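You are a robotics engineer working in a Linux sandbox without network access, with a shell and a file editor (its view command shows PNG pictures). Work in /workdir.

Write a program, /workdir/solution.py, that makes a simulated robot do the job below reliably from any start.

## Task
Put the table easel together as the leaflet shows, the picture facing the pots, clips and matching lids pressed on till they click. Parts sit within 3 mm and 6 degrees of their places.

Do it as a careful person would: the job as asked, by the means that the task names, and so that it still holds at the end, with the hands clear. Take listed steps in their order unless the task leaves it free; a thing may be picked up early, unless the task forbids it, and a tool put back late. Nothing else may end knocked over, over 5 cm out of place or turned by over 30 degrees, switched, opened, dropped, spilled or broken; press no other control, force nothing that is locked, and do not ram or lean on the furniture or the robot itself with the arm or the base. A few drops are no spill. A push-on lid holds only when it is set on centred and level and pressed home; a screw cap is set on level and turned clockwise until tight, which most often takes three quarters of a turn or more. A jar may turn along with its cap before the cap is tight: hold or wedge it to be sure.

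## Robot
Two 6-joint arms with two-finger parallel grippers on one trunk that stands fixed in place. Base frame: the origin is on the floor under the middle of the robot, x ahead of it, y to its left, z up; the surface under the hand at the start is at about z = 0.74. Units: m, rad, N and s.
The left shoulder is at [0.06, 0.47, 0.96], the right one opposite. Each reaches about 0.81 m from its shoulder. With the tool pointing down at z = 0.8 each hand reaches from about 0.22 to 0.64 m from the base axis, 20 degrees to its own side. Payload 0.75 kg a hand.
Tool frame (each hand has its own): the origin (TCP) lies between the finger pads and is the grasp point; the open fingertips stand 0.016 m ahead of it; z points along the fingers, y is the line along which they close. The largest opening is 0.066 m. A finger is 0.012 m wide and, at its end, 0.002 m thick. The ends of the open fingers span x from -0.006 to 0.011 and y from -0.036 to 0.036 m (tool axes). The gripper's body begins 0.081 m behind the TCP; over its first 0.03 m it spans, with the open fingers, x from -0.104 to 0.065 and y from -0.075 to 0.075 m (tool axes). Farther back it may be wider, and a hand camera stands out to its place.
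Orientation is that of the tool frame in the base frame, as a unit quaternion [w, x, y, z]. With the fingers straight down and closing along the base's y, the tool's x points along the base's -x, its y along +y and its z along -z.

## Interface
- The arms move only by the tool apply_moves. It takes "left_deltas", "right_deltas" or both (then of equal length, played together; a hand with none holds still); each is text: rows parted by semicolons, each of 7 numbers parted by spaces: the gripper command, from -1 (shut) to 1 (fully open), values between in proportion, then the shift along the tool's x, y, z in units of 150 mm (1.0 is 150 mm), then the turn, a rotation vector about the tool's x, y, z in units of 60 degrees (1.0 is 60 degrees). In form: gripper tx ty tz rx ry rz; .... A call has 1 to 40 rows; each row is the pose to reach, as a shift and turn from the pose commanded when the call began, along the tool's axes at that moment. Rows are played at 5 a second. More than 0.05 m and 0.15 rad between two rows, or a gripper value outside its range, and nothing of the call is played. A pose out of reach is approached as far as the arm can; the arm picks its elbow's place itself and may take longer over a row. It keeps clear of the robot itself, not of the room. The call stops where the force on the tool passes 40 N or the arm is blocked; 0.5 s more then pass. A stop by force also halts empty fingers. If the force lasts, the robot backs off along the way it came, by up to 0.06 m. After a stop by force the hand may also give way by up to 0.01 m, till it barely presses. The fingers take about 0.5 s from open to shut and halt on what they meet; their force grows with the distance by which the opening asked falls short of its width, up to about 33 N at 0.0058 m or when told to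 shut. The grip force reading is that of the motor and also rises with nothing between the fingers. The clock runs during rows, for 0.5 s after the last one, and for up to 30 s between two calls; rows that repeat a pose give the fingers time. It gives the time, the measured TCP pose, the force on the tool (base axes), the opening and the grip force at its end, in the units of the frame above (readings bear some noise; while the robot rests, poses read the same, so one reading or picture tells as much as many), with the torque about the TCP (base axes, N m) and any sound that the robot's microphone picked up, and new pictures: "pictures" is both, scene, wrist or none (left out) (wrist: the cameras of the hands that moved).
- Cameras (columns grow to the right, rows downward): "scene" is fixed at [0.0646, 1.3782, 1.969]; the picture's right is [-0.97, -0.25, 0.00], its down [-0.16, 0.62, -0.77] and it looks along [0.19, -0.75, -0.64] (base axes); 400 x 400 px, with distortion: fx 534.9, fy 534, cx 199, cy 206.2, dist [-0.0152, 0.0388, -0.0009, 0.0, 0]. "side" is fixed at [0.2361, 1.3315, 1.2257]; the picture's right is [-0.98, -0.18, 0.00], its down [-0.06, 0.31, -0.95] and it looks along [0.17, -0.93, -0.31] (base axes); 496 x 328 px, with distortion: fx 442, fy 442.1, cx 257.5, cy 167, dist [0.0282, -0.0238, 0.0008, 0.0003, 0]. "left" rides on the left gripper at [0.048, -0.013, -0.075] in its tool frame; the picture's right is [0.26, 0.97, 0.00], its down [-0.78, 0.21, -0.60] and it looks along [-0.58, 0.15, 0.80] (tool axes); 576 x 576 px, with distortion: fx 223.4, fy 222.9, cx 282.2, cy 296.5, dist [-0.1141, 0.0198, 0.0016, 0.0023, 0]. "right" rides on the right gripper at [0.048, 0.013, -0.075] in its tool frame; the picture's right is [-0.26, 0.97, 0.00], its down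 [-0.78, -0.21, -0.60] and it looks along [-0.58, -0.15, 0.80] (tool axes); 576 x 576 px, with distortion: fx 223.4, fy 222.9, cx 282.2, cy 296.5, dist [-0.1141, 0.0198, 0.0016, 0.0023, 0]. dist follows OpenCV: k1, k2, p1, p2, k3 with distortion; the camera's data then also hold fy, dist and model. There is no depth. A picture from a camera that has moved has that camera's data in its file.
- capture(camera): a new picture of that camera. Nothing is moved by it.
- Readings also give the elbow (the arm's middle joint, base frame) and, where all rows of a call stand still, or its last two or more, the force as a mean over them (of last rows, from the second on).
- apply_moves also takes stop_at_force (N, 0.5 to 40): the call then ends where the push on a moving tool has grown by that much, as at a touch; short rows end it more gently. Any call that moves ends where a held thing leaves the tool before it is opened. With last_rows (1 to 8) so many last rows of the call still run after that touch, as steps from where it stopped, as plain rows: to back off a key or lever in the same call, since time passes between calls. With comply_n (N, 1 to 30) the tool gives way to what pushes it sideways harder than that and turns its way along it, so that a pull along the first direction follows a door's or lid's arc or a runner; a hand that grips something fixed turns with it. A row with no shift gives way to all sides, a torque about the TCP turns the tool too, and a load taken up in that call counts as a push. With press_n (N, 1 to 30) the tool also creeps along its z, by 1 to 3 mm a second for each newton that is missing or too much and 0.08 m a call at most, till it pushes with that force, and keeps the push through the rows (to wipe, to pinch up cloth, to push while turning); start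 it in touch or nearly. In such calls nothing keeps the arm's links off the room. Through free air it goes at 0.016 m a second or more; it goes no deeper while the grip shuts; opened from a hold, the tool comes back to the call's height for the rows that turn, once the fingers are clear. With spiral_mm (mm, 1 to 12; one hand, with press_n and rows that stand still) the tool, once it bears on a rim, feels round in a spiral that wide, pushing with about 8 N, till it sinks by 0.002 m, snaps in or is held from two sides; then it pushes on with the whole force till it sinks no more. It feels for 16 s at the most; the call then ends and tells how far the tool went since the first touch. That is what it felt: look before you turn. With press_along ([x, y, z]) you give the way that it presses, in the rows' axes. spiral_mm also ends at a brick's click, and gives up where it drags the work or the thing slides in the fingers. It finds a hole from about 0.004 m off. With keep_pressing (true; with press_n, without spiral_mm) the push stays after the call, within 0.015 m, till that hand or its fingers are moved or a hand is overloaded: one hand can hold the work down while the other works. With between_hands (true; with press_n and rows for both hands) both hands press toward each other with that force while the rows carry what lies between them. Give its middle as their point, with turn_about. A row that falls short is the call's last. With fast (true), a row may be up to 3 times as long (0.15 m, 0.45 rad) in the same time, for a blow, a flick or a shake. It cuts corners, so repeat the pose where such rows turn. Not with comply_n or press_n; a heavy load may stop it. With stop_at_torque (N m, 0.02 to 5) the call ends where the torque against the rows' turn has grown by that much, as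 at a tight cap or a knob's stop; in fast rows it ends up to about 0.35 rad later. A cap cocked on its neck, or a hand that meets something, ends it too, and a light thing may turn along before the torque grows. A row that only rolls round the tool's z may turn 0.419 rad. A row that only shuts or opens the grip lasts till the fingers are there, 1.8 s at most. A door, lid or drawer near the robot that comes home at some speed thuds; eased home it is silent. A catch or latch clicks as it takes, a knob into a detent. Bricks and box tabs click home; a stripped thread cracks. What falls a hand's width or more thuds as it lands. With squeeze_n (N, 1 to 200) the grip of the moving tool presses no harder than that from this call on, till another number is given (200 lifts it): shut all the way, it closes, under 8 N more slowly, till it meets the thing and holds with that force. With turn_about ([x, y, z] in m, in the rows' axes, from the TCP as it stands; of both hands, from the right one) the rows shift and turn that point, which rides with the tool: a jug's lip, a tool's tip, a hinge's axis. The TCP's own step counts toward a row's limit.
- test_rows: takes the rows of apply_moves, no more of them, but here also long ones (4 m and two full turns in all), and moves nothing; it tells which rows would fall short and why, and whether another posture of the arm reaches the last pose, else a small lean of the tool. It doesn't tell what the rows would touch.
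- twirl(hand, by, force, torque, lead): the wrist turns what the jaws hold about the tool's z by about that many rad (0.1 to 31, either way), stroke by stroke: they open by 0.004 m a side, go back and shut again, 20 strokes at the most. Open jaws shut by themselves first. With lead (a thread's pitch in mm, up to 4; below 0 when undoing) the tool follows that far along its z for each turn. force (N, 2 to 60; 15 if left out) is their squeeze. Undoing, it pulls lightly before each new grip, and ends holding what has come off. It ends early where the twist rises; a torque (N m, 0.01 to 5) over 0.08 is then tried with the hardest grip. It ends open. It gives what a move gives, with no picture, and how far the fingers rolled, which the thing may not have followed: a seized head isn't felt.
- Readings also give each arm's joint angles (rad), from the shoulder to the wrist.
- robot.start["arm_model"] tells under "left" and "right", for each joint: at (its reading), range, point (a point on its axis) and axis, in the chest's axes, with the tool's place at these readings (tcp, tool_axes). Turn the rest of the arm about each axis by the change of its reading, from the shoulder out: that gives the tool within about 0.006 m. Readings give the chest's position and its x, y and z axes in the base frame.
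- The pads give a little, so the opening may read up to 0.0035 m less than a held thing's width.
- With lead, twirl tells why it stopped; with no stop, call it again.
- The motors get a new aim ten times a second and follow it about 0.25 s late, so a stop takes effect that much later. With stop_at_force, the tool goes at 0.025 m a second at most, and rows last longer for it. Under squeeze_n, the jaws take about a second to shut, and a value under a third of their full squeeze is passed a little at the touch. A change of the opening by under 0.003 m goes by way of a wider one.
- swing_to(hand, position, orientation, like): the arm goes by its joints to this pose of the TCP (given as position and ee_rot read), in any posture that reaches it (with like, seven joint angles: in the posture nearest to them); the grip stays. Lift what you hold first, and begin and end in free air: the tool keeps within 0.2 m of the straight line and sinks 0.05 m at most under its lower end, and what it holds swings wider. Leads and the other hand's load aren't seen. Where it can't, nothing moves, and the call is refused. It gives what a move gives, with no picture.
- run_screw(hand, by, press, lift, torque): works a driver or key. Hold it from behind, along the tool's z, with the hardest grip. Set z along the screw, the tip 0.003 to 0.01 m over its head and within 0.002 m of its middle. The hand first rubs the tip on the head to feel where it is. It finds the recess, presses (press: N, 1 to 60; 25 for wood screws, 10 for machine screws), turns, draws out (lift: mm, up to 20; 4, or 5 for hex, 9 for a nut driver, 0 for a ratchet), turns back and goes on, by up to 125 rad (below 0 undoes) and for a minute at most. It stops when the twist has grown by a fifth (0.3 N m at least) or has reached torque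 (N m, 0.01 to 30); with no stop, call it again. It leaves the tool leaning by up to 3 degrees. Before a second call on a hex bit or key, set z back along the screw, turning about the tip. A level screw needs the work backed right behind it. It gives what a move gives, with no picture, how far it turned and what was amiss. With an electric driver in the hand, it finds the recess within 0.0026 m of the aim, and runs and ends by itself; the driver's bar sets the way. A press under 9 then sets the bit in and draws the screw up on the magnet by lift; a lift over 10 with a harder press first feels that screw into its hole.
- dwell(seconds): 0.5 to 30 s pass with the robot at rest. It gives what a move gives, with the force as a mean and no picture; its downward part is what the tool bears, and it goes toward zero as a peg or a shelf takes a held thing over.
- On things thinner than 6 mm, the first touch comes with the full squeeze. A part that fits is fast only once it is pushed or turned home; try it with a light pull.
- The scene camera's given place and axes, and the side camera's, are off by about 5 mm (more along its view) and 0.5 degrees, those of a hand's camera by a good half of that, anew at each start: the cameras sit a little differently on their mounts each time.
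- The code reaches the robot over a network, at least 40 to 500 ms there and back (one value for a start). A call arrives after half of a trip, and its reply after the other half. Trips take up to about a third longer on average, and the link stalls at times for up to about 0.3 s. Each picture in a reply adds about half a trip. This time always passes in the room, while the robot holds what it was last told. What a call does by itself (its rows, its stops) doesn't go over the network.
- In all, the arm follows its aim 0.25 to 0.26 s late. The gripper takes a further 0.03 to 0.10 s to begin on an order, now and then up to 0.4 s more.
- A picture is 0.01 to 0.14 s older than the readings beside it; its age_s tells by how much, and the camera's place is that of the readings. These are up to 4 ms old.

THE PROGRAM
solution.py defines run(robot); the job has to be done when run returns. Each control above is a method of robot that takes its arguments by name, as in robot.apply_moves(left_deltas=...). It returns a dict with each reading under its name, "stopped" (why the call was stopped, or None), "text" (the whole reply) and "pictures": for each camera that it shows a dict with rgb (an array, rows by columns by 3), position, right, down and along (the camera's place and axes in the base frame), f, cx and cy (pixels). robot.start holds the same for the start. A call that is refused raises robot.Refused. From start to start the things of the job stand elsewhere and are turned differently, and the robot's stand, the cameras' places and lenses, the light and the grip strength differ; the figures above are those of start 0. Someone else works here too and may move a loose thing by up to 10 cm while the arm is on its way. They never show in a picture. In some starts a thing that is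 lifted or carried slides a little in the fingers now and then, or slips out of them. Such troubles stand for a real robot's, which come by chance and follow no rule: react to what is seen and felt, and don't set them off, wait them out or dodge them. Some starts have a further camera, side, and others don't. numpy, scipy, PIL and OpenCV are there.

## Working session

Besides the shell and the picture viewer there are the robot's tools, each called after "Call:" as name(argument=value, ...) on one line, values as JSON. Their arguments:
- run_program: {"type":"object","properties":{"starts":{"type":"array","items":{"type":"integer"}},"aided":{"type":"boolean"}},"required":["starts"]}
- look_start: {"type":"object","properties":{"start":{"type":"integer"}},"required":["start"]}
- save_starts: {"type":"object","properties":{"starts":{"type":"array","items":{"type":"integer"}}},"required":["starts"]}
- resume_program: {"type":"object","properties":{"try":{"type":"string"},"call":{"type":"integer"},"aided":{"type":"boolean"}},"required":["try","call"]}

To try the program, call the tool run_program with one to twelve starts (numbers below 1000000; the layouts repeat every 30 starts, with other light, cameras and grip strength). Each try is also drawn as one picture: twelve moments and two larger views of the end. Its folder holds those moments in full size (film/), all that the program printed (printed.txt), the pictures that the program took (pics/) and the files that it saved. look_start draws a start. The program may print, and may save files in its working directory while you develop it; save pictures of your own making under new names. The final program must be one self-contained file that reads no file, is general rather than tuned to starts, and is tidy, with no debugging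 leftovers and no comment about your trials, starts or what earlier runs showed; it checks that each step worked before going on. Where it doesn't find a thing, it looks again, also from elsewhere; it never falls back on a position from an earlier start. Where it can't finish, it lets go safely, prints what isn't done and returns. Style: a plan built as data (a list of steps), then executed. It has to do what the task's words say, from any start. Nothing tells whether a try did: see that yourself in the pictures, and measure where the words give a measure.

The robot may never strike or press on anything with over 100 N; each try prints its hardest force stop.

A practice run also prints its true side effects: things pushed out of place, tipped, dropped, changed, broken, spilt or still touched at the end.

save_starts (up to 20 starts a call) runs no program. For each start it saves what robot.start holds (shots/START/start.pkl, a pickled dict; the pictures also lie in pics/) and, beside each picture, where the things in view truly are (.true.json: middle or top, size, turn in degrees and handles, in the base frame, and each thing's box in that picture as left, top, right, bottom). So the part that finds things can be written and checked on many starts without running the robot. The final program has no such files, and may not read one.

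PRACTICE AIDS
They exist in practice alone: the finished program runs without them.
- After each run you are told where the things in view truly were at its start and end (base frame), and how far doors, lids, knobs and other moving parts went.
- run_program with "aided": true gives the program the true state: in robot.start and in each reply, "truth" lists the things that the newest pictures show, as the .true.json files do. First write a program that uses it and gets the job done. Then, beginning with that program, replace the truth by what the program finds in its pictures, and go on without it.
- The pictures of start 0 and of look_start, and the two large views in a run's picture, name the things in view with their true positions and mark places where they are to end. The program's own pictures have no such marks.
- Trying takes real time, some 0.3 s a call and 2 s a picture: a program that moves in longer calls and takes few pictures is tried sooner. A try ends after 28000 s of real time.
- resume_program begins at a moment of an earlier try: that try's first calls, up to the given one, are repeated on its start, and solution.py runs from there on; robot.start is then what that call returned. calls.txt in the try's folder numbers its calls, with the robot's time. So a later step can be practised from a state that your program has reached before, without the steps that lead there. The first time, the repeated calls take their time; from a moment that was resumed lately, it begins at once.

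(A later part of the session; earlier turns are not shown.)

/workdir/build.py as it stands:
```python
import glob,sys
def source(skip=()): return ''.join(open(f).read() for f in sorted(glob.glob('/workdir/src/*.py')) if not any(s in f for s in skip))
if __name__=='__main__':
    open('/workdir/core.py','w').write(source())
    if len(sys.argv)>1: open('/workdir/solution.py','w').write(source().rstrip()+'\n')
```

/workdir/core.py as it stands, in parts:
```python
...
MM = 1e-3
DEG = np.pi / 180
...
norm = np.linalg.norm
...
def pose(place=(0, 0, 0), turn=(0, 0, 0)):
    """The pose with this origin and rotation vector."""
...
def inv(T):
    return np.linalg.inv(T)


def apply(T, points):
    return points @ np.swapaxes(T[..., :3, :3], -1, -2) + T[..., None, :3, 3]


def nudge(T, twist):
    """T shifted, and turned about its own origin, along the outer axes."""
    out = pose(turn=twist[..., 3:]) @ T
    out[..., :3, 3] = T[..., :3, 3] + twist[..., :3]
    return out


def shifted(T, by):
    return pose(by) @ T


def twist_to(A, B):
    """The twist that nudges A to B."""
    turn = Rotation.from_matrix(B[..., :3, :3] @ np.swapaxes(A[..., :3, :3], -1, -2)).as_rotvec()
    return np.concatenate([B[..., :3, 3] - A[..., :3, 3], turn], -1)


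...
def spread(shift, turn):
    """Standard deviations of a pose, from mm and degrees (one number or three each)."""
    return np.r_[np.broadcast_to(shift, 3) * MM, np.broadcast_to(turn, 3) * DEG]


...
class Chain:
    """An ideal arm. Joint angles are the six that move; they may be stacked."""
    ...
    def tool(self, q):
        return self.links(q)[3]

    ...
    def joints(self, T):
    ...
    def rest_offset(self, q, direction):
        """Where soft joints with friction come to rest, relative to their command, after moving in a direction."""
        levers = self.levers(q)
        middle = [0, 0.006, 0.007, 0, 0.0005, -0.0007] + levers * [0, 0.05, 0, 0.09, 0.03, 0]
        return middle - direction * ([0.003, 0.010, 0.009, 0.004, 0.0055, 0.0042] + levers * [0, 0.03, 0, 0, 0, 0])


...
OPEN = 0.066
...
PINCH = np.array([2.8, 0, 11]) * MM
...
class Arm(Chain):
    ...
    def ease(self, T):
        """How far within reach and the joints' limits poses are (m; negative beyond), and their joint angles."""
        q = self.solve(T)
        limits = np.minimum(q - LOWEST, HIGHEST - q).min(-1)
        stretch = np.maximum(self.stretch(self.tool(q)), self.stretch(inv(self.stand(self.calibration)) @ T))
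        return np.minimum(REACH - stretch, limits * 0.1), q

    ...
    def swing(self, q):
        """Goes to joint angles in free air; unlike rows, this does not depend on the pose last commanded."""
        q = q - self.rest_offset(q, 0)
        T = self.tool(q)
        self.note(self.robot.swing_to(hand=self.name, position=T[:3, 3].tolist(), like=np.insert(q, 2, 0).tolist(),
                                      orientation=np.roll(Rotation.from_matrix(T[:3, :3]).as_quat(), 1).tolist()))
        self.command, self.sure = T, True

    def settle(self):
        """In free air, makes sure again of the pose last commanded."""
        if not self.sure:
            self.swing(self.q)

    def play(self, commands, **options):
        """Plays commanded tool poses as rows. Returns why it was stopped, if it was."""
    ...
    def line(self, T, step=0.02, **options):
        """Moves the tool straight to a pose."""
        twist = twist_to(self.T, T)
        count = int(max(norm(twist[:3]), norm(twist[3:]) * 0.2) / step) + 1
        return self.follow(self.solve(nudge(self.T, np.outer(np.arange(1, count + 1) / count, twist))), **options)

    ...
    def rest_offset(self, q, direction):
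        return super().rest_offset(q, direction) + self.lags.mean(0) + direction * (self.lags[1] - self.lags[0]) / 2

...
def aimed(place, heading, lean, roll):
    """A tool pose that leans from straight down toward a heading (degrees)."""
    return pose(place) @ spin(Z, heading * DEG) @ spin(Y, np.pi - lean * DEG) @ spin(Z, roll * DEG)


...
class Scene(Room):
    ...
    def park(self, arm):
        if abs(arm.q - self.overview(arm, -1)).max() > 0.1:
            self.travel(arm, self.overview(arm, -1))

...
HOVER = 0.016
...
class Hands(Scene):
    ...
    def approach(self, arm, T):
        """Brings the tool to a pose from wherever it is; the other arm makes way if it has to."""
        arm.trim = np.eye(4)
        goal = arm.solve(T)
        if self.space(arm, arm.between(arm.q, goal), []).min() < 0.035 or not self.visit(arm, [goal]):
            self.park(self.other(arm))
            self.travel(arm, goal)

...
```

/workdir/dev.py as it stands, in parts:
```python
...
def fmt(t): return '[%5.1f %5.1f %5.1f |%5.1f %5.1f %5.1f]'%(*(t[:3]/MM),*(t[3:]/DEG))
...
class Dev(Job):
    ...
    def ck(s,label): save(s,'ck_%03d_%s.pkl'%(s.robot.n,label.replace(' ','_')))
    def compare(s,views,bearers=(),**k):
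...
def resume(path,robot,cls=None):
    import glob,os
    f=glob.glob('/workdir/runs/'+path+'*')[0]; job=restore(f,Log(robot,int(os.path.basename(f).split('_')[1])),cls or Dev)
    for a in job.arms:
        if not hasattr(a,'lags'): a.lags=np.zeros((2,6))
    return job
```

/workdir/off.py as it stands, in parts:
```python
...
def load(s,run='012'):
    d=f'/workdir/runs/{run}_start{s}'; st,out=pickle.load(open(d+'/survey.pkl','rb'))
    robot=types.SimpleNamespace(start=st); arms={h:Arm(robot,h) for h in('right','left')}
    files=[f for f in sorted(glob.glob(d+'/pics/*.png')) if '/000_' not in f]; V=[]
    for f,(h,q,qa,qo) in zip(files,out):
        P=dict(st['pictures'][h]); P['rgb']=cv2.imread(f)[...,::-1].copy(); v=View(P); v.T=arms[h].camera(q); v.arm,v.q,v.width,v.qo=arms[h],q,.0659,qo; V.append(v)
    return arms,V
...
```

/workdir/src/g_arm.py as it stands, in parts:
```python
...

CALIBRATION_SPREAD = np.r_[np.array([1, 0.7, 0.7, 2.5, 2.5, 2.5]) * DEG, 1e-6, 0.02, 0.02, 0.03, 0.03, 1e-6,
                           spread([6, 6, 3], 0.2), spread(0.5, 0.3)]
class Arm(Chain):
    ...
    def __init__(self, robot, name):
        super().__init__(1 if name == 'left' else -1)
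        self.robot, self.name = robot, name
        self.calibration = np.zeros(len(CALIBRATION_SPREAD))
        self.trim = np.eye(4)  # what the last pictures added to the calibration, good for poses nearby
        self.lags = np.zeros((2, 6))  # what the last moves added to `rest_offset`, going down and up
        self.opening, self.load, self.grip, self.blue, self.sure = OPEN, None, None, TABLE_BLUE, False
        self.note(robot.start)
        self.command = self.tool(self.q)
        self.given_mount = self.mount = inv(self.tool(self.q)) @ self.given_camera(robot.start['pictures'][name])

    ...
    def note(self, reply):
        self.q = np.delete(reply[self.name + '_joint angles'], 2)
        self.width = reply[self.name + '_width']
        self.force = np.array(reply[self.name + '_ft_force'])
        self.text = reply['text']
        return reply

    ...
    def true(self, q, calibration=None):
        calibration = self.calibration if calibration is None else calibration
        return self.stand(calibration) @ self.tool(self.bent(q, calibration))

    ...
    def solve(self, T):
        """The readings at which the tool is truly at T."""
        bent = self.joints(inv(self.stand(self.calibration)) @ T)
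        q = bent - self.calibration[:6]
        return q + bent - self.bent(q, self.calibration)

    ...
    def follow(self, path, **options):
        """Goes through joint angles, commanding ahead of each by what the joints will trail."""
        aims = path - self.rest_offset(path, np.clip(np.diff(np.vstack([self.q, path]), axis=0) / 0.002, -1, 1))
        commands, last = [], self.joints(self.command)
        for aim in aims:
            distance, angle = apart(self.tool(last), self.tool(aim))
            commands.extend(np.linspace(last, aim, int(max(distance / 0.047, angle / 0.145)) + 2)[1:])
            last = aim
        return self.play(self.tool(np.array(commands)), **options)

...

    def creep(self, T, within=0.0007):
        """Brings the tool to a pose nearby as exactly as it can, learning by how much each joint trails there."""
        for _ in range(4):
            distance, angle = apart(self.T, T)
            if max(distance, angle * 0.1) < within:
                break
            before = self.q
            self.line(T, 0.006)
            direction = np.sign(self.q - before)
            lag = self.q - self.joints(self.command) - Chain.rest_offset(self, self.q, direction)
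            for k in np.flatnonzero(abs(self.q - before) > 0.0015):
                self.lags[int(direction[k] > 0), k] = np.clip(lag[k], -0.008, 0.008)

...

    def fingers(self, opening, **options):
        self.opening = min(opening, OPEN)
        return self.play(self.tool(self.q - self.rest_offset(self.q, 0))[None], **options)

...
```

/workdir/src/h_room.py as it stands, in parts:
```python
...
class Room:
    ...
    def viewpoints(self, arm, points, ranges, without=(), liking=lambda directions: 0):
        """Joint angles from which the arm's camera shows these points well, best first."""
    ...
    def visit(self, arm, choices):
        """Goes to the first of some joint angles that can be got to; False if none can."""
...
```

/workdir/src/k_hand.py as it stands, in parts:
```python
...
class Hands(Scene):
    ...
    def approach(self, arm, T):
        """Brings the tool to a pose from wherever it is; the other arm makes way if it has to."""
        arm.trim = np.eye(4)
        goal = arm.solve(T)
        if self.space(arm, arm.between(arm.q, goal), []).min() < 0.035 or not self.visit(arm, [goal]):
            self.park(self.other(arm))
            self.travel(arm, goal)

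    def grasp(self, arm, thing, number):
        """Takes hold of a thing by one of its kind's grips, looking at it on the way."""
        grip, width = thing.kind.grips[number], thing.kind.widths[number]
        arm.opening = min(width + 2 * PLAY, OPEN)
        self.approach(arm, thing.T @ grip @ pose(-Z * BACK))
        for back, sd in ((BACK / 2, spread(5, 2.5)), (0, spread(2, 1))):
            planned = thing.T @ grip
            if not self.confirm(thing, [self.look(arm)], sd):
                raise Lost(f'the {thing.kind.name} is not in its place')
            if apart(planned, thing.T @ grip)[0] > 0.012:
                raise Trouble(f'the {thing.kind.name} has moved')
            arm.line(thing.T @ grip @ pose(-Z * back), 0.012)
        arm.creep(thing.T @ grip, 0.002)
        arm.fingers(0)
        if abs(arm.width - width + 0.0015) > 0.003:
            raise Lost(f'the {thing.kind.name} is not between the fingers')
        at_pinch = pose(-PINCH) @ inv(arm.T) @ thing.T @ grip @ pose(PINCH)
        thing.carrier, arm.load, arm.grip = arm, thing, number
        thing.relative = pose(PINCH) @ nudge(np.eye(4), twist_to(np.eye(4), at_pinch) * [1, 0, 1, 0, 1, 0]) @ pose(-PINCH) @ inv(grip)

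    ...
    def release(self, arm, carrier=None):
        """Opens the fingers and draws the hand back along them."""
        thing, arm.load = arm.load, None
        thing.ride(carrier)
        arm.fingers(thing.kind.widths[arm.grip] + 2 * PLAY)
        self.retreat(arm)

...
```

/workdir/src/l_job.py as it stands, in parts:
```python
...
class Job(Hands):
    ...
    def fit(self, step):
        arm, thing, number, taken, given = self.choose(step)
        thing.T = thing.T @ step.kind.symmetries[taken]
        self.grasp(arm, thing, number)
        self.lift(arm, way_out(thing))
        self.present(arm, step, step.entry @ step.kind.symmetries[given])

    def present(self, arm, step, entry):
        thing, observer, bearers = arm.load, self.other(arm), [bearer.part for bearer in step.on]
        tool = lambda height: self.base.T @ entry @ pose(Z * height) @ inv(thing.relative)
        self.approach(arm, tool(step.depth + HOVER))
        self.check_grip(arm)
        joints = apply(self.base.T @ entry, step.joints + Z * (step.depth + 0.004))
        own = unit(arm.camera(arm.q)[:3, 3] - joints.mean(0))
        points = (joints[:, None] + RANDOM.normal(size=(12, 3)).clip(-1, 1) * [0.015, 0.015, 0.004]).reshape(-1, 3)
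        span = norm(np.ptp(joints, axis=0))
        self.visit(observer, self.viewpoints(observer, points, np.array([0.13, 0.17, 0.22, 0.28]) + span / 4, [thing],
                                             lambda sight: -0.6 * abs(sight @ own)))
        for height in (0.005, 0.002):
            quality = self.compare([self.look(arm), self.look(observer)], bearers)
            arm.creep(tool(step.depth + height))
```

```bash
cd /workdir && python3 - <<'EOF'
from dev import *
out=pickle.load(open('runs/016_start0/fr.pkl','rb')); a=Chain(-1)
np.set_printoptions(linewidth=200,suppress=True)
c0,q0=out[0][0]-np.array([1,-1,1,1,1,1])*.004,out[0][1]
for c,q,p,quat,f,t in out:
    T=pose(p); T[:3,:3]=Rotation.from_quat(np.roll(quat,-1)).as_matrix(); qq=a.joints(T)
    print('cmd',((c-c0)*1e3).round()[:2].astype(int),'qq-c',((qq-c)*1e3).round(1),'q-qq',((q-qq)*1e3).round(1),fmt(twist_to(a.tool(c),T)))
EOF
cat runs/015_start0/pics/*right.json | tail -c 900
```

```text
cmd [ 4 -4] qq-c [-3.7 58.2 10.   6.6 -5.9 -3.4] q-qq [ 1.2 -0.1 -0.4 -0.5 -0.6 -1. ] [  0.5  -2.5 -46.3 | -3.5   1.7   0.1]
cmd [ 8 -8] qq-c [ -6.   56.4   8.1  10.   -6.7 -11.1] q-qq [ 0.6  0.8 -2.5 -0.9  1.2 -0.3] [  1.9  -2.8 -44.3 | -3.5   1.5   0.1]
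cmd [ 12 -12] qq-c [-4.6 55.1  9.  -3.2 -8.5  7.4] q-qq [ 1.1  1.  -0.3 -3.7 -0.9  1.3] [  1.6  -2.1 -42.4 | -2.9   1.4  -0.0]
cmd [ 16 -16] qq-c [ -3.1  57.5   6.6 -10.1  -6.3   7.4] q-qq [ 0.6 -1.3  0.1 -0.8 -0.2 -0.8] [  1.5  -1.6 -42.4 | -3.1   1.0   0.0]
cmd [ 20 -20] qq-c [-2.6 56.1  6.2 -0.1 -6.7 -0.8] q-qq [-0.9  1.  -1.6 -0.7  1.2  1.4] [  0.5  -1.3 -42.2 | -3.2   1.2   0.2]
cmd [ 24 -24] qq-c [-2.3 58.3  4.5  1.8 -7.   1.5] q-qq [-0.1 -1.2 -0.9  0.3 -0.4 -0.9] [  0.3  -0.9 -43.1 | -3.1   1.4   0.1]
cmd [ 24 -24] qq-c [-2.5 57.9  3.2  8.5 -5.4 -4.1] q-qq [ 0.1 -0.7  2.5 -6.4 -2.   4.7] [  0.2  -1.0 -42.9 | -3.1   1.5   0.1]
cmd [ 24 -24] qq-c [-2.3 56.7  4.4  8.3 -5.3 -3.8] q-qq [-0.2 -0.6  1.3 -6.2 -2.2  4.4] [ -0.0  -1.1 -42.6 | -3.1   1.5   0.1]
cmd [ 20 -20] qq-c [ 2.  51.9  8.4  2.2 -1.2  3.6] q-qq [-0.5  0.2  1.3 -3.1 -2.2  3. ] [ -2.2  -0.9 -40.7 | -3.0   1.4   0.0]
cmd [ 16 -16] qq-c [ 3.1 46.6 11.6 -0.6  0.9  6.2] q-qq [ 1.5  1.5  0.1 -3.3  1.7  4.5] [ -2.6  -1.2 -38.2 | -2.9   1.3  -0.0]
cmd [ 12 -12] qq-c [ 3.8 43.1 11.3  4.3  7.4  8. ] q-qq [-0.2 -0.9  1.3 -3.2 -2.8  0.7] [ -2.8  -2.0 -36.5 | -2.7   1.6  -0.4]
cmd [ 8 -8] qq-c [ 2.3 38.6 13.   6.1  6.2  1.9] q-qq [-0.7 -0.5 -0.3 -1.  -1.7 -1.3] [ -2.1  -2.4 -34.2 | -2.8   1.4  -0.3]
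cmd [ 4 -4] qq-c [-0.1 33.3 12.1 13.7  4.2 -5.5] q-qq [ 0.7  0.8 -2.4 -2.6  1.3  1.1] [ -1.2  -2.6 -30.7 | -2.5   1.5  -0.2]
cmd [0 0] qq-c [ 1.5 30.8  9.1 14.2  5.8 -3.3] q-qq [-0.  -0.6 -0.5 -1.1 -0.3 -0.1] [ -1.9  -1.8 -27.7 | -2.2   1.5  -0.3]
cmd [-4  4] qq-c [  0.7  26.9   6.2  19.5   6.4 -14.4] q-qq [-1.1 -0.7 -0.5 -0.4 -1.9 -1. ] [ -1.5  -1.7 -24.2 | -2.1   1.3  -0.1]
cmd [-8  8] qq-c [ 3.  22.4  4.9 15.3  9.5 -9.9] q-qq [ 0.5  1.8 -0.2 -2.2 -1.   0.5] [ -2.3  -1.2 -20.3 | -1.8   1.1  -0.2]
cmd [-12  12] qq-c [  2.5  18.7   6.1  18.9   7.6 -10.6] q-qq [ 0.   1.4 -1.5 -1.8 -0.1  0.2] [ -2.4  -1.2 -18.4 | -1.6   1.2  -0.2]
cmd [-16  16] qq-c [ 3.5 16.8  5.5  7.2  6.7  3.5] q-qq [ 0.  -0.7  3.1 -4.1 -4.2  2.2] [ -2.4  -0.6 -15.7 | -1.1   1.0  -0.3]
cmd [-20  20] qq-c [ 1.7 11.8 11.4  8.7  3.9 -2.8] q-qq [-0.2  0.3  0.2 -1.6 -0.4 -1.6] [ -1.9  -1.5 -14.7 | -1.3   0.9  -0.1]
cmd [-24  24] qq-c [ 0.3 12.6  9.8 13.3  2.4 -7.8] q-qq [ 0.2  0.5 -3.1  1.8  3.1 -3.6] [ -1.3  -1.5 -14.9 | -1.3   1.0  -0.1]
cmd [-24  24] qq-c [  0.6  15.1   3.4  19.5   7.1 -15.1] q-qq [-0.1  0.   3.3 -4.4 -3.5  3.7] [ -1.1  -1.3 -14.7 | -1.4   1.0  -0.1]
cmd [-20  20] qq-c [ -3.7  18.3   1.7  11.2   0.4 -12.9] q-qq [ 0.3  0.9  0.9 -2.1 -0.9  1.5] [  1.6  -1.6 -15.0 | -1.4   0.6  -0.0]
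cmd [-16  16] qq-c [ -5.   22.8  -2.7  13.   -3.1 -12.5] q-qq [ 1.5  0.4  1.4 -5.9 -1.4  4.1] [  2.2  -0.9 -16.2 | -1.2   0.7   0.0]
cmd [-12  12] qq-c [-4.  25.7 -3.4  9.9 -2.5 -8. ] q-qq [-0.5  1.4  0.1 -1.8  1.1  0.6] [  1.9  -0.6 -17.7 | -1.2   0.7  -0.0]
cmd [-8  8] qq-c [-2.8 30.5 -0.6  0.8 -3.7  1.4] q-qq [-0.6  0.7  0.3 -1.7  0.3 -0.8] [  1.4  -0.4 -21.5 | -1.4   0.7  -0.0]
cmd [-4  4] qq-c [-1.5 34.6 -0.6 -8.7 -3.6  5.6] q-qq [ 0.   0.6 -0.7 -0.2 -0.9 -0. ] [  1.1  -0.0 -23.5 | -1.6   0.4   0.0]
cmd [0 0] qq-c [-2.9 38.1 -3.6  9.6 -0.8 -9.2] q-qq [ 0.4  1.   0.2  0.6 -0.7 -1.2] [  1.3  -0.5 -26.5 | -2.0   0.9   0.0]
cmd [ 20 -20] qq-c [-2.2 57.1 -1.6  0.4 -1.8 -6.5] q-qq [ 0.8  0.1  1.3 -1.3  0.3  2.1] [  1.1  -0.8 -39.8 | -3.2   0.9   0.1]
cmd [-20  20] qq-c [ 3.1 17.3 25.3 -3.1  5.4 17.2] q-qq [ 0.4 -0.1  1.4 -3.8 -0.8  2.5] [ -2.8  -3.3 -23.8 | -1.8   1.3  -0.5]
cmd [ 20 -20] qq-c [-3.1 55.8  5.3 -1.9 -4.5 -4.7] q-qq [-0.3  1.4 -0.6  2.  -1.  -4.7] [  1.2  -1.7 -41.5 | -3.4   1.0   0.2]
cmd [-20  20] qq-c [-0.7 17.3 18.3 13.1  3.4 -1.8] q-qq [ 1.3 -0.1  0.4 -2.   0.1  2.4] [ -1.1  -3.3 -22.0 | -1.8   1.4  -0.3]
cmd [0 0] qq-c [-4.7 35.5  3.3 -0.6 -4.6  1.1] q-qq [ 0.3  1.7 -1.7 -1.3  0.1 -1.5] [  2.4  -1.5 -26.5 | -1.9   0.8  -0.1]
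, 0.0198, 0.0016, 0.0023, 0], "model": "radial", "age_s": 0.048}{"position": [0.4439, -0.2005, 0.979], "right": [-0.0339, -0.9811, -0.1906], "down": [-0.9004, 0.1128, -0.4204], "along": [0.4339, 0.1573, -0.8871], "f": 223.4, "cx": 282.2, "cy": 296.5, "fy": 222.9, "dist": [-0.1141, 0.0198, 0.0016, 0.0023, 0], "model": "radial", "age_s": 0.043}{"position": [0.3799, 0.129, 0.9778], "right": [0.5087, -0.847, -0.1543], "down": [-0.8123, -0.4128, -0.4121], "along": [0.2854, 0.335, -0.898], "f": 223.4, "cx": 282.2, "cy": 296.5, "fy": 222.9, "dist": [-0.1141, 0.0198, 0.0016, 0.0023, 0], "model": "radial", "age_s": 0.028}{"position": [0.3809, 0.1284, 0.9653], "right": [0.5162, -0.8417, -0.1581], "down": [-0.8126, -0.4231, -0.4008], "along": [0.2705, 0.3354, -0.9024], "f": 223.4, "cx": 282.2, "cy": 296.5, "fy": 222.9, "dist": [-0.1141, 0.0198, 0.0016, 0.0023, 0], "model": "radial", "age_s": 0.031}
```

```bash
cd /workdir && cat > solution.py <<'EOF'
import sys,time
sys.path.insert(0,'/workdir')
from dev import *
def run(robot):
    j=resume('015_start0/ck_066',robot); a=j.arms[0]; a.lags[:]=0
    a.line(shifted(a.T,Z*.04))
    q0=a.joints(a.command); out=[]
    def rec(c,l): r=j.robot.last; out.append((l,c,a.q,r['right_position'],r['right_ee_rot'],r['right_ft_force'],r['right_ft_torque']))
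    def go(c,n=1): a.play(a.tool(np.array([c]*n))); rec(c,'rows%d'%n)
    d=np.array([1,-1,1,1,1,1])*.004
    for k in [8,-8,8,-8]: go(q0+k*d); go(q0+k*d); go(q0+k*d,4)
    for k in [8,-8,8,-8]: go(q0+k*d,4)
    for k in [8,-8,8,-8,-4,0,4,8]:
        c=q0+k*d; a.rest_offset=lambda q,d:0; a.swing(c); rec(c,'swing')
    pickle.dump(out,open('fr.pkl','wb'))
EOF
cat > an1.py <<'EOF'
from dev import *
import sys
out=pickle.load(open(sys.argv[1],'rb')); a=Chain(-1)
np.set_printoptions(linewidth=200,suppress=True)
c0=out[0][1]
def J(q): return np.array([twist_to(a.tool(q),a.tool(q+1e-6*e))*1e6 for e in np.eye(6)]).T
for l,c,q,p,quat,f,t in out:
    T=a.tool(q); T[:3,3]=p
    print(l,'%4d'%((c-c0)[0]*1e3),'q-c',((q-c)*1e3).round().astype(int),'tau',(J(q).T@np.r_[f,t]).round(2),fmt(twist_to(a.tool(c),T)))
EOF
```

```text
(no output)
```

Call:
resume_program(try="015_start0", call=66)

```text
start 0: the program ran to its end; ended at 187 s after 25 calls; force stops 0; side effects: ea side0 is still touched; picture: runs/017_start0/film.png
truly, at the start (base frame, m): easel base middle [0.438, 0.041, 0.75], turned -92.0 degrees; green easel side middle [0.505, -0.204, 0.833], turned -89.0 degrees; green easel side middle [0.507, -0.274, 0.833], turned -89.0 degrees; orange cross rail middle [0.29, 0.259, 0.757], turned -85.0 degrees; orange cross rail middle [0.551, 0.375, 0.757], turned 119.0 degrees; picture board middle [0.511, 0.344, 0.828], turned -73.0 degrees; yellow paint pot middle [0.671, -0.292, 0.762], turned 22.0 degrees; red paint pot middle [0.412, -0.136, 0.762], turned 108.0 degrees; brown paint pot middle [0.389, -0.249, 0.762], turned -18.0 degrees; black picture clip middle [0.614, 0.217, 0.755], turned -111.0 degrees; black picture clip middle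 [0.372, 0.461, 0.755], turned -168.0 degrees; yellow pot lid middle [0.221, 0.157, 0.746], turned -146.0 degrees; red pot lid middle [0.267, 0.013, 0.746], turned 0.0 degrees; brown pot lid middle [0.28, -0.119, 0.746], turned -168.0 degrees; slotted rest middle [0.461, 0.329, 0.753], turned -73.0 degrees; slotted block middle [0.517, -0.239, 0.755], turned -89.0 degrees
truly, at the end (base frame, m): easel base middle [0.44, 0.059, 0.75], turned -53.0 degrees; green easel side middle [0.387, 0.152, 0.883], turned -54.0 degrees; green easel side middle [0.507, -0.274, 0.833], turned -89.0 degrees; orange cross rail middle [0.29, 0.259, 0.757], turned -85.0 degrees; orange cross rail middle [0.551, 0.375, 0.757], turned 119.0 degrees; picture board middle [0.511, 0.344, 0.828], turned -73.0 degrees; yellow paint pot middle [0.671, -0.292, 0.762], turned 22.0 degrees; red paint pot middle [0.412, -0.136, 0.762], turned 108.0 degrees; brown paint pot middle [0.389, -0.249, 0.762], turned -18.0 degrees; black picture clip middle [0.614, 0.217, 0.755], turned -111.0 degrees; black picture clip middle [0.372, 0.461, 0.755], turned -168.0 degrees; yellow pot lid middle [0.221, 0.157, 0.746], turned -146.0 degrees; red pot lid middle [0.267, 0.013, 0.746], turned 0.0 degrees; brown pot lid middle [0.28, -0.119, 0.746], turned -168.0 degrees; slotted rest middle [0.461, 0.329, 0.753], turned -73.0 degrees; easel leaflet middle [0.778, 0.045, 0.873], turned -99.0 degrees
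```

```bash
cd /workdir && python3 an1.py runs/017_start0/fr.pkl; tail -9 runs/017_start0/calls.txt | tr '\n' ';'
```

```text
rows1    0 q-c [-4 60 -7  6 -5 -9] tau [ 2.97  2.98 -2.11 -0.09 -3.43 -0.04] [  2.4  -0.1 -39.5 | -2.9   1.1   0.2]
rows1    0 q-c [-4 60 -5  9 -3 -9] tau [ 2.52  4.13 -1.18  0.02 -3.09 -0.09] [  2.0  -0.4 -39.7 | -3.0   1.3   0.1]
rows4    0 q-c [-4 58 -5  9 -3 -9] tau [ 2.46  3.87 -1.    0.04 -2.83 -0.08] [  1.9  -0.6 -39.4 | -2.9   1.2   0.1]
rows1  -64 q-c [ 2  5 24  9  5  6] tau [-2.36 -1.36  2.29  0.35  2.8   0.15] [ -2.9  -3.1 -14.5 | -1.2   1.3  -0.4]
rows1  -64 q-c [ 0  7 20  9  0  4] tau [-1.98 -0.59  2.68  0.46  2.77  0.15] [ -1.9  -2.4 -14.6 | -1.0   1.2  -0.2]
rows4  -64 q-c [ 0  7 18  9  0  4] tau [-1.74 -1.73  1.37  0.21  2.17  0.14] [ -1.7  -2.2 -14.4 | -0.9   1.1  -0.2]
rows1    0 q-c [-3 60  2 -5 -6  3] tau [ 2.    4.01 -1.04  0.02 -2.83 -0.07] [  0.7  -0.3 -41.8 | -3.1   1.0   0.1]
rows1    0 q-c [-3 58  2  2 -5  0] tau [ 2.03  3.73 -1.09 -0.   -2.75 -0.06] [  0.3  -0.5 -41.7 | -3.0   1.3   0.0]
rows4    0 q-c [-1 57  2  2 -5  0] tau [ 2.34  3.83 -0.68  0.09 -2.54 -0.07] [  0.2  -0.7 -41.4 | -3.0   1.2   0.2]
rows1  -64 q-c [ 4 14  6 12 14 -3] tau [-2.99 -0.71  2.79  0.35  3.11  0.08] [ -1.6  -2.2 -15.2 | -1.3   1.0  -0.5]
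rows1  -64 q-c [ 2 17  3  5 12 -3] tau [-1.78 -1.2   2.27  0.25  2.62  0.03] [ -0.8  -1.5 -14.7 | -1.4   0.6  -0.4]
rows4  -64 q-c [ 2 19  1  5 12 -3] tau [-2.76 -0.67  2.24  0.19  2.6   0.02] [ -0.7  -1.2 -14.5 | -1.4   0.6  -0.4]
rows4    0 q-c [ -3  62  -9   4   1 -12] tau [ 2.72  3.79 -1.64 -0.09 -3.38 -0.12] [  1.7  -0.5 -41.1 | -3.3   0.9   0.1]
rows4  -64 q-c [ 2 17  4  7  7  1] tau [-2.33 -1.35  2.24  0.27  2.84  0.1 ] [ -0.6  -1.2 -15.7 | -1.1   0.9  -0.3]
rows4    0 q-c [ -3  72 -21  15   6 -19] tau [ 2.53  3.81 -1.16  0.05 -3.04 -0.08] [  2.3   0.4 -43.9 | -3.4   1.2  -0.1]
rows4  -64 q-c [  2  22  -4  14  10 -10] tau [-2.34 -1.28  2.4   0.31  2.99  0.11] [ -1.3  -0.2 -16.1 | -1.3   0.8  -0.3]
swing    0 q-c [-1 60 -4 -1 -1 -5] tau [ 2.6   3.36 -1.3   0.01 -2.87 -0.05] [  1.0  -0.2 -41.3 | -3.2   0.9   0.1]
swing  -64 q-c [ 4  8 17  4 12 11] tau [-2.47 -0.6   2.87  0.45  3.04  0.13] [ -2.2  -3.0 -14.8 | -1.1   1.1  -0.7]
swing    0 q-c [-3 58  2 -8 -8  0] tau [ 3.32  3.46 -1.89 -0.11 -3.46 -0.12] [  0.9  -0.2 -41.3 | -3.1   0.7   0.3]
swing  -64 q-c [ 4  8 15 12 10 -1] tau [-2.5  -0.57  2.94  0.41  3.08  0.09] [ -2.3  -2.7 -15.0 | -1.3   1.1  -0.4]
swing  -48 q-c [-3 28  1  3 -6 -1] tau [ 1.51  1.45 -0.76 -0.06 -1.61 -0.07] [  2.1  -1.0 -20.1 | -1.3   0.7   0.1]
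swing  -32 q-c [-2 42 -5  6 -1 -8] tau [ 0.42  1.35 -1.59 -0.3  -1.99 -0.09] [  1.6  -0.5 -28.8 | -2.1   0.8   0.1]
swing  -16 q-c [-2 58 -2 -4  1 -3] tau [ 2.13  3.76 -1.56 -0.14 -3.14 -0.12] [  1.8  -1.2 -39.7 | -3.2   0.8  -0.0]
swing    0 q-c [ -3  57   9 -13 -10   8] tau [ 2.8   3.8  -1.82 -0.1  -3.46 -0.1 ] [  1.4  -0.9 -41.2 | -3.1   0.8   0.2]
83 176.5 s apply_moves;84 177.7 s swing_to;85 178.9 s swing_to;86 180.2 s swing_to;87 181.5 s swing_to;88 182.7 s swing_to;89 183.9 s swing_to;90 185.1 s swing_to;91 186.3 s swing_to;
```

```bash
cd /workdir && cat > solution.py <<'EOF'
import sys,time
sys.path.insert(0,'/workdir')
from dev import *
def run(robot):
    j=resume('014_start0/ck_044',robot); a=j.arms[0]; out=[]
    j.park(j.arms[1]); a.opening=0
    p=apply(j.base.T,np.array([[0,.01,.02]]))[0]
    for head,lean,roll in [(55,20,0),(55,50,0),(100,40,40),(10,40,-40)]:
        T=aimed(p,head,lean,roll)@pose((-.003,0,-.016))
        if a.ease(shifted(T,Z*.03))[0]<0: print('no',head,lean); continue
        j.approach(a,shifted(T,Z*.03)); a.line(shifted(T,Z*.004),.006); a.line(shifted(T,-Z*.003),.004)
        c0=a.command.copy()
        def rec(l): r=j.robot.last; out.append((l,a.joints(a.command),a.q,r['right_position'],r['right_ee_rot'],r['right_ft_force'],r['right_ft_torque']))
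        rec('touch')
        for d in [(0,0,-15),(0,0,-30),(0,0,-45),(0,0,-60),(8,0,-45),(0,8,-45),(-8,0,-45),(0,-8,-45)]:
            c=shifted(c0,np.array(d)*MM)
            if a.play(np.array([c,c])): break
            rec('press')
        a.line(shifted(T,Z*.04),.01); a.settle()
    pickle.dump(out,open('fr.pkl','wb'))
EOF
```

```text
(no output)
```

Call:
resume_program(try="014_start0", call=44)

```text
start 0: the program ran to its end; ended at 149 s after 21 calls; force stops 1, the hardest at 40 N; side effects: none; picture: runs/018_start0/film.png
truly, at the start (base frame, m): easel base middle [0.438, 0.041, 0.75], turned -92.0 degrees; green easel side middle [0.505, -0.204, 0.833], turned -89.0 degrees; green easel side middle [0.507, -0.274, 0.833], turned -89.0 degrees; orange cross rail middle [0.29, 0.259, 0.757], turned -85.0 degrees; orange cross rail middle [0.551, 0.375, 0.757], turned 119.0 degrees; picture board middle [0.511, 0.344, 0.828], turned -73.0 degrees; yellow paint pot middle [0.671, -0.292, 0.762], turned 22.0 degrees; red paint pot middle [0.412, -0.136, 0.762], turned 108.0 degrees; brown paint pot middle [0.389, -0.249, 0.762], turned -18.0 degrees; black picture clip middle [0.614, 0.217, 0.755], turned -111.0 degrees; black picture clip middle [0.372, 0.461, 0.755], turned -168.0 degrees; yellow pot lid middle [0.221, 0.157, 0.746], turned -146.0 degrees; red pot lid middle [0.267, 0.013, 0.746], turned 0.0 degrees; brown pot lid middle [0.28, -0.119, 0.746], turned -168.0 degrees; slotted rest middle [0.461, 0.329, 0.753], turned -73.0 degrees; slotted block middle [0.517, -0.239, 0.755], turned -89.0 degrees
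truly, at the end (base frame, m): easel base middle [0.444, 0.061, 0.75], turned -53.0 degrees; green easel side middle [0.505, -0.204, 0.833], turned -89.0 degrees; green easel side middle [0.507, -0.274, 0.833], turned -89.0 degrees; orange cross rail middle [0.29, 0.259, 0.757], turned -85.0 degrees; orange cross rail middle [0.551, 0.375, 0.757], turned 119.0 degrees; picture board middle [0.511, 0.344, 0.828], turned -73.0 degrees; yellow paint pot middle [0.671, -0.292, 0.762], turned 22.0 degrees; red paint pot middle [0.412, -0.136, 0.762], turned 108.0 degrees; brown paint pot middle [0.389, -0.249, 0.762], turned -18.0 degrees; black picture clip middle [0.614, 0.217, 0.755], turned -111.0 degrees; black picture clip middle [0.372, 0.461, 0.755], turned -168.0 degrees; yellow pot lid middle [0.221, 0.157, 0.746], turned -146.0 degrees; red pot lid middle [0.267, 0.013, 0.746], turned 0.0 degrees; brown pot lid middle [0.28, -0.119, 0.746], turned -168.0 degrees; slotted rest middle [0.461, 0.329, 0.753], turned -73.0 degrees; slotted block middle [0.517, -0.239, 0.755], turned -89.0 degrees
no 55 20
no 55 50
   #51 apply_moves stopped: stopped in row 2 (right hand): the force on the tool passed its limit at 40 N (the readings are from after the stop); the commanded pose is now the measured one []
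```

```bash
cd /workdir && cat > an1.py <<'EOF'
from dev import *
import sys
out=pickle.load(open(sys.argv[1],'rb')); a=Chain(-1)
np.set_printoptions(linewidth=200,suppress=True)
def J(q): return np.array([twist_to(a.tool(q)@pose((.003,0,.016)),a.tool(q+1e-6*e)@pose((.003,0,.016)))*1e6 for e in np.eye(6)]).T
for l,c,q,p,quat,f,t in out:
    T=a.tool(q); T[:3,3]=p; T=T@pose((.003,0,.016))
    if l=='touch': T0=T; print('Jz',J(q)[2].round(2),'q',q.round(2))
    print(l,'defl',((q-c-a.rest_offset(q,0))*1e3).round().astype(int),f,t,fmt(twist_to(T0,T)))
EOF
python3 an1.py runs/018_start0/fr.pkl
```

```text
Jz [ 0.   -0.65 -0.35  0.1  -0.03  0.  ] q [ 0.79  1.14  0.78  0.67  0.92 -0.64]
touch defl [ -4 -34  -4  12   2  -1] [11.1, 7.5, 9.5] [-0.25, 0.35, 0.3] [  0.0   0.0   0.0 |  0.0   0.0   0.0]
press defl [ -4 -64   9  17   4   3] [-8.9, -13.1, 19.8] [-0.25, 0.44, 0.28] [  1.4   2.4  -0.0 |  0.8  -0.2  -0.2]
press defl [ -4 -82   1  23  10   6] [-16.0, -19.9, 27.5] [-0.29, 0.52, 0.33] [  4.5   7.2  -0.2 |  2.0  -0.7  -0.3]
Jz [ 0.   -0.66 -0.36 -0.12 -0.02 -0.  ] q [ 1.13  1.14  0.78 -0.81  0.93  0.64]
touch defl [  0 -33  -3  -5   8  -1] [-2.2, -4.1, 8.8] [-0.24, 0.14, -0.24] [  0.0   0.0   0.0 |  0.0   0.0   0.0]
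press defl [  3 -48 -16 -13  17 -10] [-10.2, -17.7, 18.7] [-0.32, 0.2, -0.32] [  2.3   4.9  -0.1 |  0.6  -1.1   0.3]
press defl [  3 -68 -16 -20  17 -10] [-13.9, -22.1, 25.7] [-0.36, 0.22, -0.37] [  4.6   9.2  -0.1 |  1.5  -2.0   0.5]
press defl [   3 -106   14  -28    5   -8] [1.5, 12.8, 24.7] [-0.38, 0.29, -0.44] [  6.0  11.8   0.0 |  2.3  -2.6   1.1]
press defl [   3 -148   50  -28    3  -13] [1.6, 14.3, 26.6] [-0.37, 0.26, -0.4] [  6.4  12.3  -0.2 |  2.4  -2.8   1.4]
press defl [  13 -134   68  -31  -14    8] [-0.6, 9.2, 17.6] [-0.25, -0.1, -0.23] [  6.4  11.9  -0.3 |  2.2  -2.0   1.8]
press defl [  -6 -149   99  -36  -28   13] [-8.4, -19.1, 19.2] [0.26, -0.16, 0.29] [  6.5  11.9  -0.2 |  2.0  -1.9   1.1]
press defl [  -7 -126   51  -27  -18   -5] [13.1, 23.9, 12.5] [-0.06, 0.04, -0.26] [  1.6   7.1   0.2 |  2.5  -2.1   1.3]
press defl [   7 -122   42  -23  -18   -7] [10.0, 25.3, 12.6] [-0.05, 0.1, -0.25] [  0.9   6.5   0.2 |  2.8  -2.0   2.1]
```

```bash
cd /workdir
python3 - <<'EOF'
import re
p='/workdir/src/g_arm.py'; s=open(p).read()
a=s.index('    def creep(');b=s.index('    def fingers(')
s=s[:a]+'''    def close_in(self, T, step=0.008):
        """Like `line`, for moves that go on in one direction: each makes up for what the earlier ones missed by."""
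        stopped = self.line(nudge(T, -self.drift), step)
        self.drift = np.clip(self.drift + 0.7 * twist_to(T, self.T), -spread(5, 1), spread(5, 1))
        return stopped

    def push(self, T, way, forces):
        """Stays at a pose where something is in the way, and pushes along a direction with one force (N) after another."""
        T = nudge(T, -self.drift)
        q = self.solve(T)
        pinch = lambda q: apply(self.true(q), PINCH[None])[..., 0, :]
        levers = (pinch(q + 1e-6 * np.eye(6)) - pinch(q)) @ way * 1e6
        going = np.clip((self.solve(shifted(T, way * 0.01)) - q) / 0.002, -1, 1)
        return self.play(self.tool(q - self.rest_offset(q, going) + np.outer(forces, levers / STIFFNESS)))

'''+s[b:]
s=s.replace('''        self.lags = np.zeros((2, 6))  # what the last moves added to `rest_offset`, going down and up
''','''        self.drift = np.zeros(6)  # by how much the last moves missed their goal
''')
s=s.replace('''        self.q = np.delete(reply[self.name + '_joint angles'], 2)
''','''        self.q = self.joints(pose(reply[self.name + '_position'], Rotation.from_quat(np.roll(reply[self.name + '_ee_rot'], -1)).as_rotvec()))
''')
s=s.replace('''        aims = path - self.rest_offset(path, np.clip(np.diff(np.vstack([self.q, path]), axis=0) / 0.002, -1, 1))
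''','''        steps = np.diff(np.vstack([self.q, path]), axis=0)
        aims = path - self.rest_offset(path, np.clip(steps * min(len(path), 4) / 0.003, -1, 1))
''')
s=s.replace('''CALIBRATION_SPREAD = ''','''STIFFNESS = np.array([200, 265, 227, 140, 100, 30])  # of the joints (N m per rad)
CALIBRATION_SPREAD = ''',1)
open(p,'w').write(s)
p='/workdir/src/h_room.py'; s=open(p).read()
s=s.replace('''        arm.trim = np.eye(4)
        arm.settle()''','''        arm.trim, arm.drift = np.eye(4), np.zeros(6)
        arm.settle()''')
open(p,'w').write(s)
p='/workdir/src/k_hand.py'; s=open(p).read()
s=s.replace('''            arm.line(thing.T @ grip @ pose(-Z * back), 0.012)
        arm.creep(thing.T @ grip, 0.002)
''','''            arm.close_in(thing.T @ grip @ pose(-Z * back), 0.012)
''')
open(p,'w').write(s)
p='/workdir/src/l_job.py'; s=open(p).read()
a=s.index('        self.visit(observer')
s=s[:a]+'''        observer.opening = OPEN
        self.visit(observer, self.viewpoints(observer, points, np.array([0.13, 0.17, 0.22, 0.28]) + span / 4, [thing],
                                             lambda sight: -0.6 * abs(sight @ own)))
        look = lambda: self.compare([self.look(arm), self.look(observer)], bearers)
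        miss = lambda: apply(inv(self.base.T @ entry) @ thing.T, step.joints) - step.joints
        look()
        for attempt in range(4):
            arm.close_in(tool(step.depth + 0.009))
            arm.close_in(tool(step.depth + 0.003))
            look()
            print('    miss', (miss() / MM).round(1).tolist())  # DEV
            if norm(miss()[:, :2], axis=1).max() < 0.0012 + 0.0003 * attempt:
                break
            arm.line(tool(step.depth + HOVER))
        self.ck('near')  # DEV
        way = -(self.base.T @ entry)[:3, 2]
        arm.line(nudge(tool(-0.001), -arm.drift), 0.004)
        look()
        print('    in', (miss() / MM).round(1).tolist(), arm.force)  # DEV
        for force in (3, 6):
            arm.push(tool(miss()[:, 2].mean()), way, [force] * 3)
            print('    push', force, (miss() / MM).round(1).tolist(), arm.force)  # DEV
        arm.push(tool(miss()[:, 2].mean()), way, [0, 0])
        look()
        print('    home', (miss() / MM).round(1).tolist(), arm.force)  # DEV
        self.release(arm, self.base)
        step.part = thing
        self.compare([self.look(arm), self.look(observer)], [*bearers, thing])
        print('    left', (miss() / MM).round(1).tolist(), (twist_to(step.place, thing.relative)[3:] / DEG).round(1))  # DEV
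'''
open(p,'w').write(s)
p='/workdir/dev.py'; s=open(p).read()
s=s.replace("if not hasattr(a,'lags'): a.lags=np.zeros((2,6))","if not hasattr(a,'drift'): a.drift=np.zeros(6)")
open(p,'w').write(s)
EOF
python3 build.py; cat > solution.py <<'EOF'
import sys,time
sys.path.insert(0,'/workdir')
from dev import *
def run(robot):
    j=resume('014_start0/ck_044',robot)
    for step in j.steps[:2]:
        print(step.name); j.fit(step); j.ck(step.name)
EOF
```

```text
(no output)
```

Call:
resume_program(try="014_start0", call=44)

```text
start 0: the program ran to its end; ended at 222 s after 69 calls; force stops 0; side effects: none; picture: runs/019_start0/film.png
truly, at the start (base frame, m): easel base middle [0.438, 0.041, 0.75], turned -92.0 degrees; green easel side middle [0.505, -0.204, 0.833], turned -89.0 degrees; green easel side middle [0.507, -0.274, 0.833], turned -89.0 degrees; orange cross rail middle [0.29, 0.259, 0.757], turned -85.0 degrees; orange cross rail middle [0.551, 0.375, 0.757], turned 119.0 degrees; picture board middle [0.511, 0.344, 0.828], turned -73.0 degrees; yellow paint pot middle [0.671, -0.292, 0.762], turned 22.0 degrees; red paint pot middle [0.412, -0.136, 0.762], turned 108.0 degrees; brown paint pot middle [0.389, -0.249, 0.762], turned -18.0 degrees; black picture clip middle [0.614, 0.217, 0.755], turned -111.0 degrees; black picture clip middle [0.372, 0.461, 0.755], turned -168.0 degrees; yellow pot lid middle [0.221, 0.157, 0.746], turned -146.0 degrees; red pot lid middle [0.267, 0.013, 0.746], turned 0.0 degrees; brown pot lid middle [0.28, -0.119, 0.746], turned -168.0 degrees; slotted rest middle [0.461, 0.329, 0.753], turned -73.0 degrees; slotted block middle [0.517, -0.239, 0.755], turned -89.0 degrees
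truly, at the end (base frame, m): easel base middle [0.44, 0.059, 0.75], turned -53.0 degrees; green easel side middle [0.455, 0.087, 0.764], turned -165.0 degrees; green easel side middle [0.517, 0.004, 0.823], turned -53.0 degrees; orange cross rail middle [0.29, 0.259, 0.757], turned -85.0 degrees; orange cross rail middle [0.551, 0.375, 0.757], turned 119.0 degrees; picture board middle [0.511, 0.344, 0.828], turned -73.0 degrees; yellow paint pot middle [0.671, -0.292, 0.762], turned 22.0 degrees; red paint pot middle [0.412, -0.136, 0.762], turned 108.0 degrees; brown paint pot middle [0.389, -0.249, 0.762], turned -18.0 degrees; black picture clip middle [0.614, 0.217, 0.755], turned -111.0 degrees; black picture clip middle [0.372, 0.461, 0.755], turned -168.0 degrees; yellow pot lid middle [0.221, 0.157, 0.746], turned -146.0 degrees; red pot lid middle [0.267, 0.013, 0.746], turned 0.0 degrees; brown pot lid middle [0.28, -0.119, 0.746], turned -168.0 degrees; slotted rest middle [0.461, 0.329, 0.753], turned -73.0 degrees; slotted block middle [0.516, -0.239, 0.755], turned -89.0 degrees
.5  6.5]
    push 6 [[1.3, 3.2, 12.9], [0.9, 3.2, 13.4]] [ 4.6 11.6  8.7]
  #78 compare r[  0.1   0.1   0.1 | -0.0   0.0   0.0] l[ -0.1  -0.1  -0.1 | -0.0   0.0  -0.0]
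      base       q 0.87 [ -0.0  -0.2  -0.0 |  0.0  -0.0   0.0]
      side       q 0.82 [ -0.2  -0.9  -1.2 |  0.0  -0.5   0.5]
    home [[-1.5, 2.1, 13.5], [-1.8, 2.1, 13.6]] [ 4.9 10.4  4.7]
  #82 compare r[  0.9   0.1  -0.4 | -0.1  -0.0  -0.3] l[ -0.8  -0.1  -0.1 | -0.1  -0.2   0.2]
      base       q 0.91 [ -0.3  -0.1   0.0 |  0.0   0.0  -0.1]
      side       q 0.24 [  0.0  -0.1  -0.2 |  0.5  -0.0   0.8]
    left [[-1.3, 2.0, 13.2], [-2.3, 2.0, 13.7]] [0.6 0.4 1. ]
right side
  #84 confirm side True [  0.3   0.1   1.0 |  0.3  -0.1   0.0]
  #86 confirm side True [ -0.0  -0.2   0.2 |  0.1   0.3  -0.0]
  #92 compare r[ -0.7  -0.5  -0.3 | -0.0  -0.2  -0.2] l[  0.3   0.2   0.1 |  0.2   0.2   0.3]
      base       q 0.89 [  0.7   0.5   0.0 | -0.0  -0.0   0.2]
      side       q 0.89 [  0.5   0.3   1.6 | -0.1  -0.3   0.1]
  #96 compare r[ -0.1  -0.1  -0.7 |  0.2  -0.2   0.1] l[ -0.0   0.0  -0.0 |  0.0   0.1  -0.0]
      base       q 0.89 [ -0.0   0.1   0.0 | -0.0  -0.0   0.0]
      side       q 0.88 [  0.1  -0.0  -0.1 |  0.0   0.1   0.0]
    miss [[0.6, 1.5, 19.2], [0.7, 1.5, 19.3]]
  #101 compare r[  0.3  -0.2  -1.0 |  0.2  -0.1   0.0] l[ -0.3   0.1   0.1 | -0.0  -0.0  -0.1]
      base       q 0.89 [ -0.5  -0.1   0.0 | -0.0  -0.0  -0.1]
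      side       q 0.79 [ -0.4   0.1  -1.6 |  0.0   0.3   0.0]
    miss [[0.4, -0.9, 10.2], [0.3, -0.9, 9.8]]
  #104 compare r[ -0.2  -0.2   0.3 |  0.0  -0.0  -0.0] l[  0.1   0.2  -0.2 | -0.1  -0.1   0.1]
      base       q 0.89 [  0.1  -0.0  -0.0 |  0.0   0.0  -0.0]
      side       q 0.87 [  0.3  -0.3   1.7 |  0.1  -0.3  -0.1]
    in [[0.5, 1.3, -1.7], [0.3, 1.3, -1.5]] [3.7 4.5 5.4]
    push 3 [[0.9, 0.8, -2.9], [0.6, 0.8, -2.7]] [1.2 0.8 5.4]
    push 6 [[0.9, 0.8, -2.9], [0.8, 0.8, -2.7]] [-6.7 -9.   6.4]
  #109 compare r[ -0.1   0.1   0.0 |  0.1  -0.1   0.0] l[ -0.0  -0.1   0.1 |  0.1   0.0  -0.0]
      base       q 0.88 [  0.1  -0.0  -0.0 | -0.0   0.0  -0.0]
      side       q 0.87 [  0.1   0.1  -0.3 |  0.0   0.1   0.1]
    home [[0.5, 1.3, -2.6], [0.3, 1.3, -2.4]] [3.9 4.8 7.4]
  #113 compare r[  0.2  -0.1  -0.6 |  0.1  -0.0   0.0] l[ -0.2   0.1  -0.0 |  0.1   0.1  -0.1]
      base       q 0.87 [ -0.5   0.2   0.0 | -0.0  -0.0  -0.0]
      side       q 0.87 [ -0.0  -0.1   0.4 |  0.1  -0.1  -0.0]
    left [[0.5, 1.1, -2.2], [0.3, 1.1, -2.0]] [0.3 0.  0.2]
```

```bash
cd /workdir && head -32 runs/019_start0/printed.txt
```

```text
left side
  #46 confirm side True [  0.1   1.4   0.7 |  0.6  -0.4   0.1]
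  #48 confirm side True [ -0.1  -0.1  -0.5 | -0.1   0.3   0.1]
  #56 compare r[  0.5  -1.5   1.4 | -0.0   0.1  -0.0] l[ -0.7   1.5   1.5 |  0.3   0.0  -0.0]
      base       q 0.89 [  0.3  -0.2  -0.0 | -0.0  -0.0  -0.1]
      side       q 0.80 [  0.1   1.3   0.4 | -0.6   0.3  -0.2]
  #60 compare r[ -0.0   0.0   0.1 |  0.1  -0.0   0.0] l[ -0.1  -0.1  -0.1 | -0.0   0.0  -0.0]
      base       q 0.88 [ -0.2   0.0   0.0 |  0.0  -0.0   0.0]
      side       q 0.81 [ -0.1  -0.4   0.2 |  0.2  -0.1   0.0]
    miss [[-3.2, 1.5, 18.8], [-3.6, 1.5, 19.0]]
  #65 compare r[ -0.2  -0.1   0.1 | -0.0   0.0   0.0] l[  0.1  -0.0   0.2 |  0.1   0.1   0.0]
      base       q 0.89 [  0.0  -0.2  -0.0 |  0.0  -0.0   0.0]
      side       q 0.77 [  0.0  -0.1   0.0 |  0.0   0.0   0.1]
    miss [[-1.8, -0.3, 18.4], [-1.9, -0.3, 18.4]]
  #70 compare r[ -0.1   0.1  -0.2 | -0.0   0.0   0.0] l[ -0.0  -0.2   0.2 |  0.2   0.2  -0.0]
      base       q 0.88 [  0.0   0.0   0.0 | -0.0  -0.0   0.1]
      side       q 0.83 [ -0.0   0.0  -0.3 | -0.1  -0.1   0.1]
    miss [[-0.9, 0.6, 13.5], [-0.9, 0.6, 13.5]]
  #73 compare r[ -0.1  -0.3   0.4 |  0.1   0.0   0.1] l[ -0.0   0.2   0.2 |  0.0   0.0  -0.0]
      base       q 0.87 [  0.1   0.1  -0.0 | -0.0  -0.0  -0.1]
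      side       q 0.82 [ -1.2   0.5  -2.7 |  0.0  -1.6  -0.4]
    in [[-1.2, 1.7, 13.9], [-1.8, 1.7, 13.6]] [ -7.1 -16.2  13.2]
    push 3 [[0.6, 3.5, 12.8], [0.1, 3.5, 13.3]] [ 5.  14.5  6.5]
    push 6 [[1.3, 3.2, 12.9], [0.9, 3.2, 13.4]] [ 4.6 11.6  8.7]
  #78 compare r[  0.1   0.1   0.1 | -0.0   0.0   0.0] l[ -0.1  -0.1  -0.1 | -0.0   0.0  -0.0]
      base       q 0.87 [ -0.0  -0.2  -0.0 |  0.0  -0.0   0.0]
      side       q 0.82 [ -0.2  -0.9  -1.2 |  0.0  -0.5   0.5]
    home [[-1.5, 2.1, 13.5], [-1.8, 2.1, 13.6]] [ 4.9 10.4  4.7]
  #82 compare r[  0.9   0.1  -0.4 | -0.1  -0.0  -0.3] l[ -0.8  -0.1  -0.1 | -0.1  -0.2   0.2]
      base       q 0.91 [ -0.3  -0.1   0.0 |  0.0   0.0  -0.1]
      side       q 0.24 [  0.0  -0.1  -0.2 |  0.5  -0.0   0.8]
    left [[-1.3, 2.0, 13.2], [-2.3, 2.0, 13.7]] [0.6 0.4 1. ]
```

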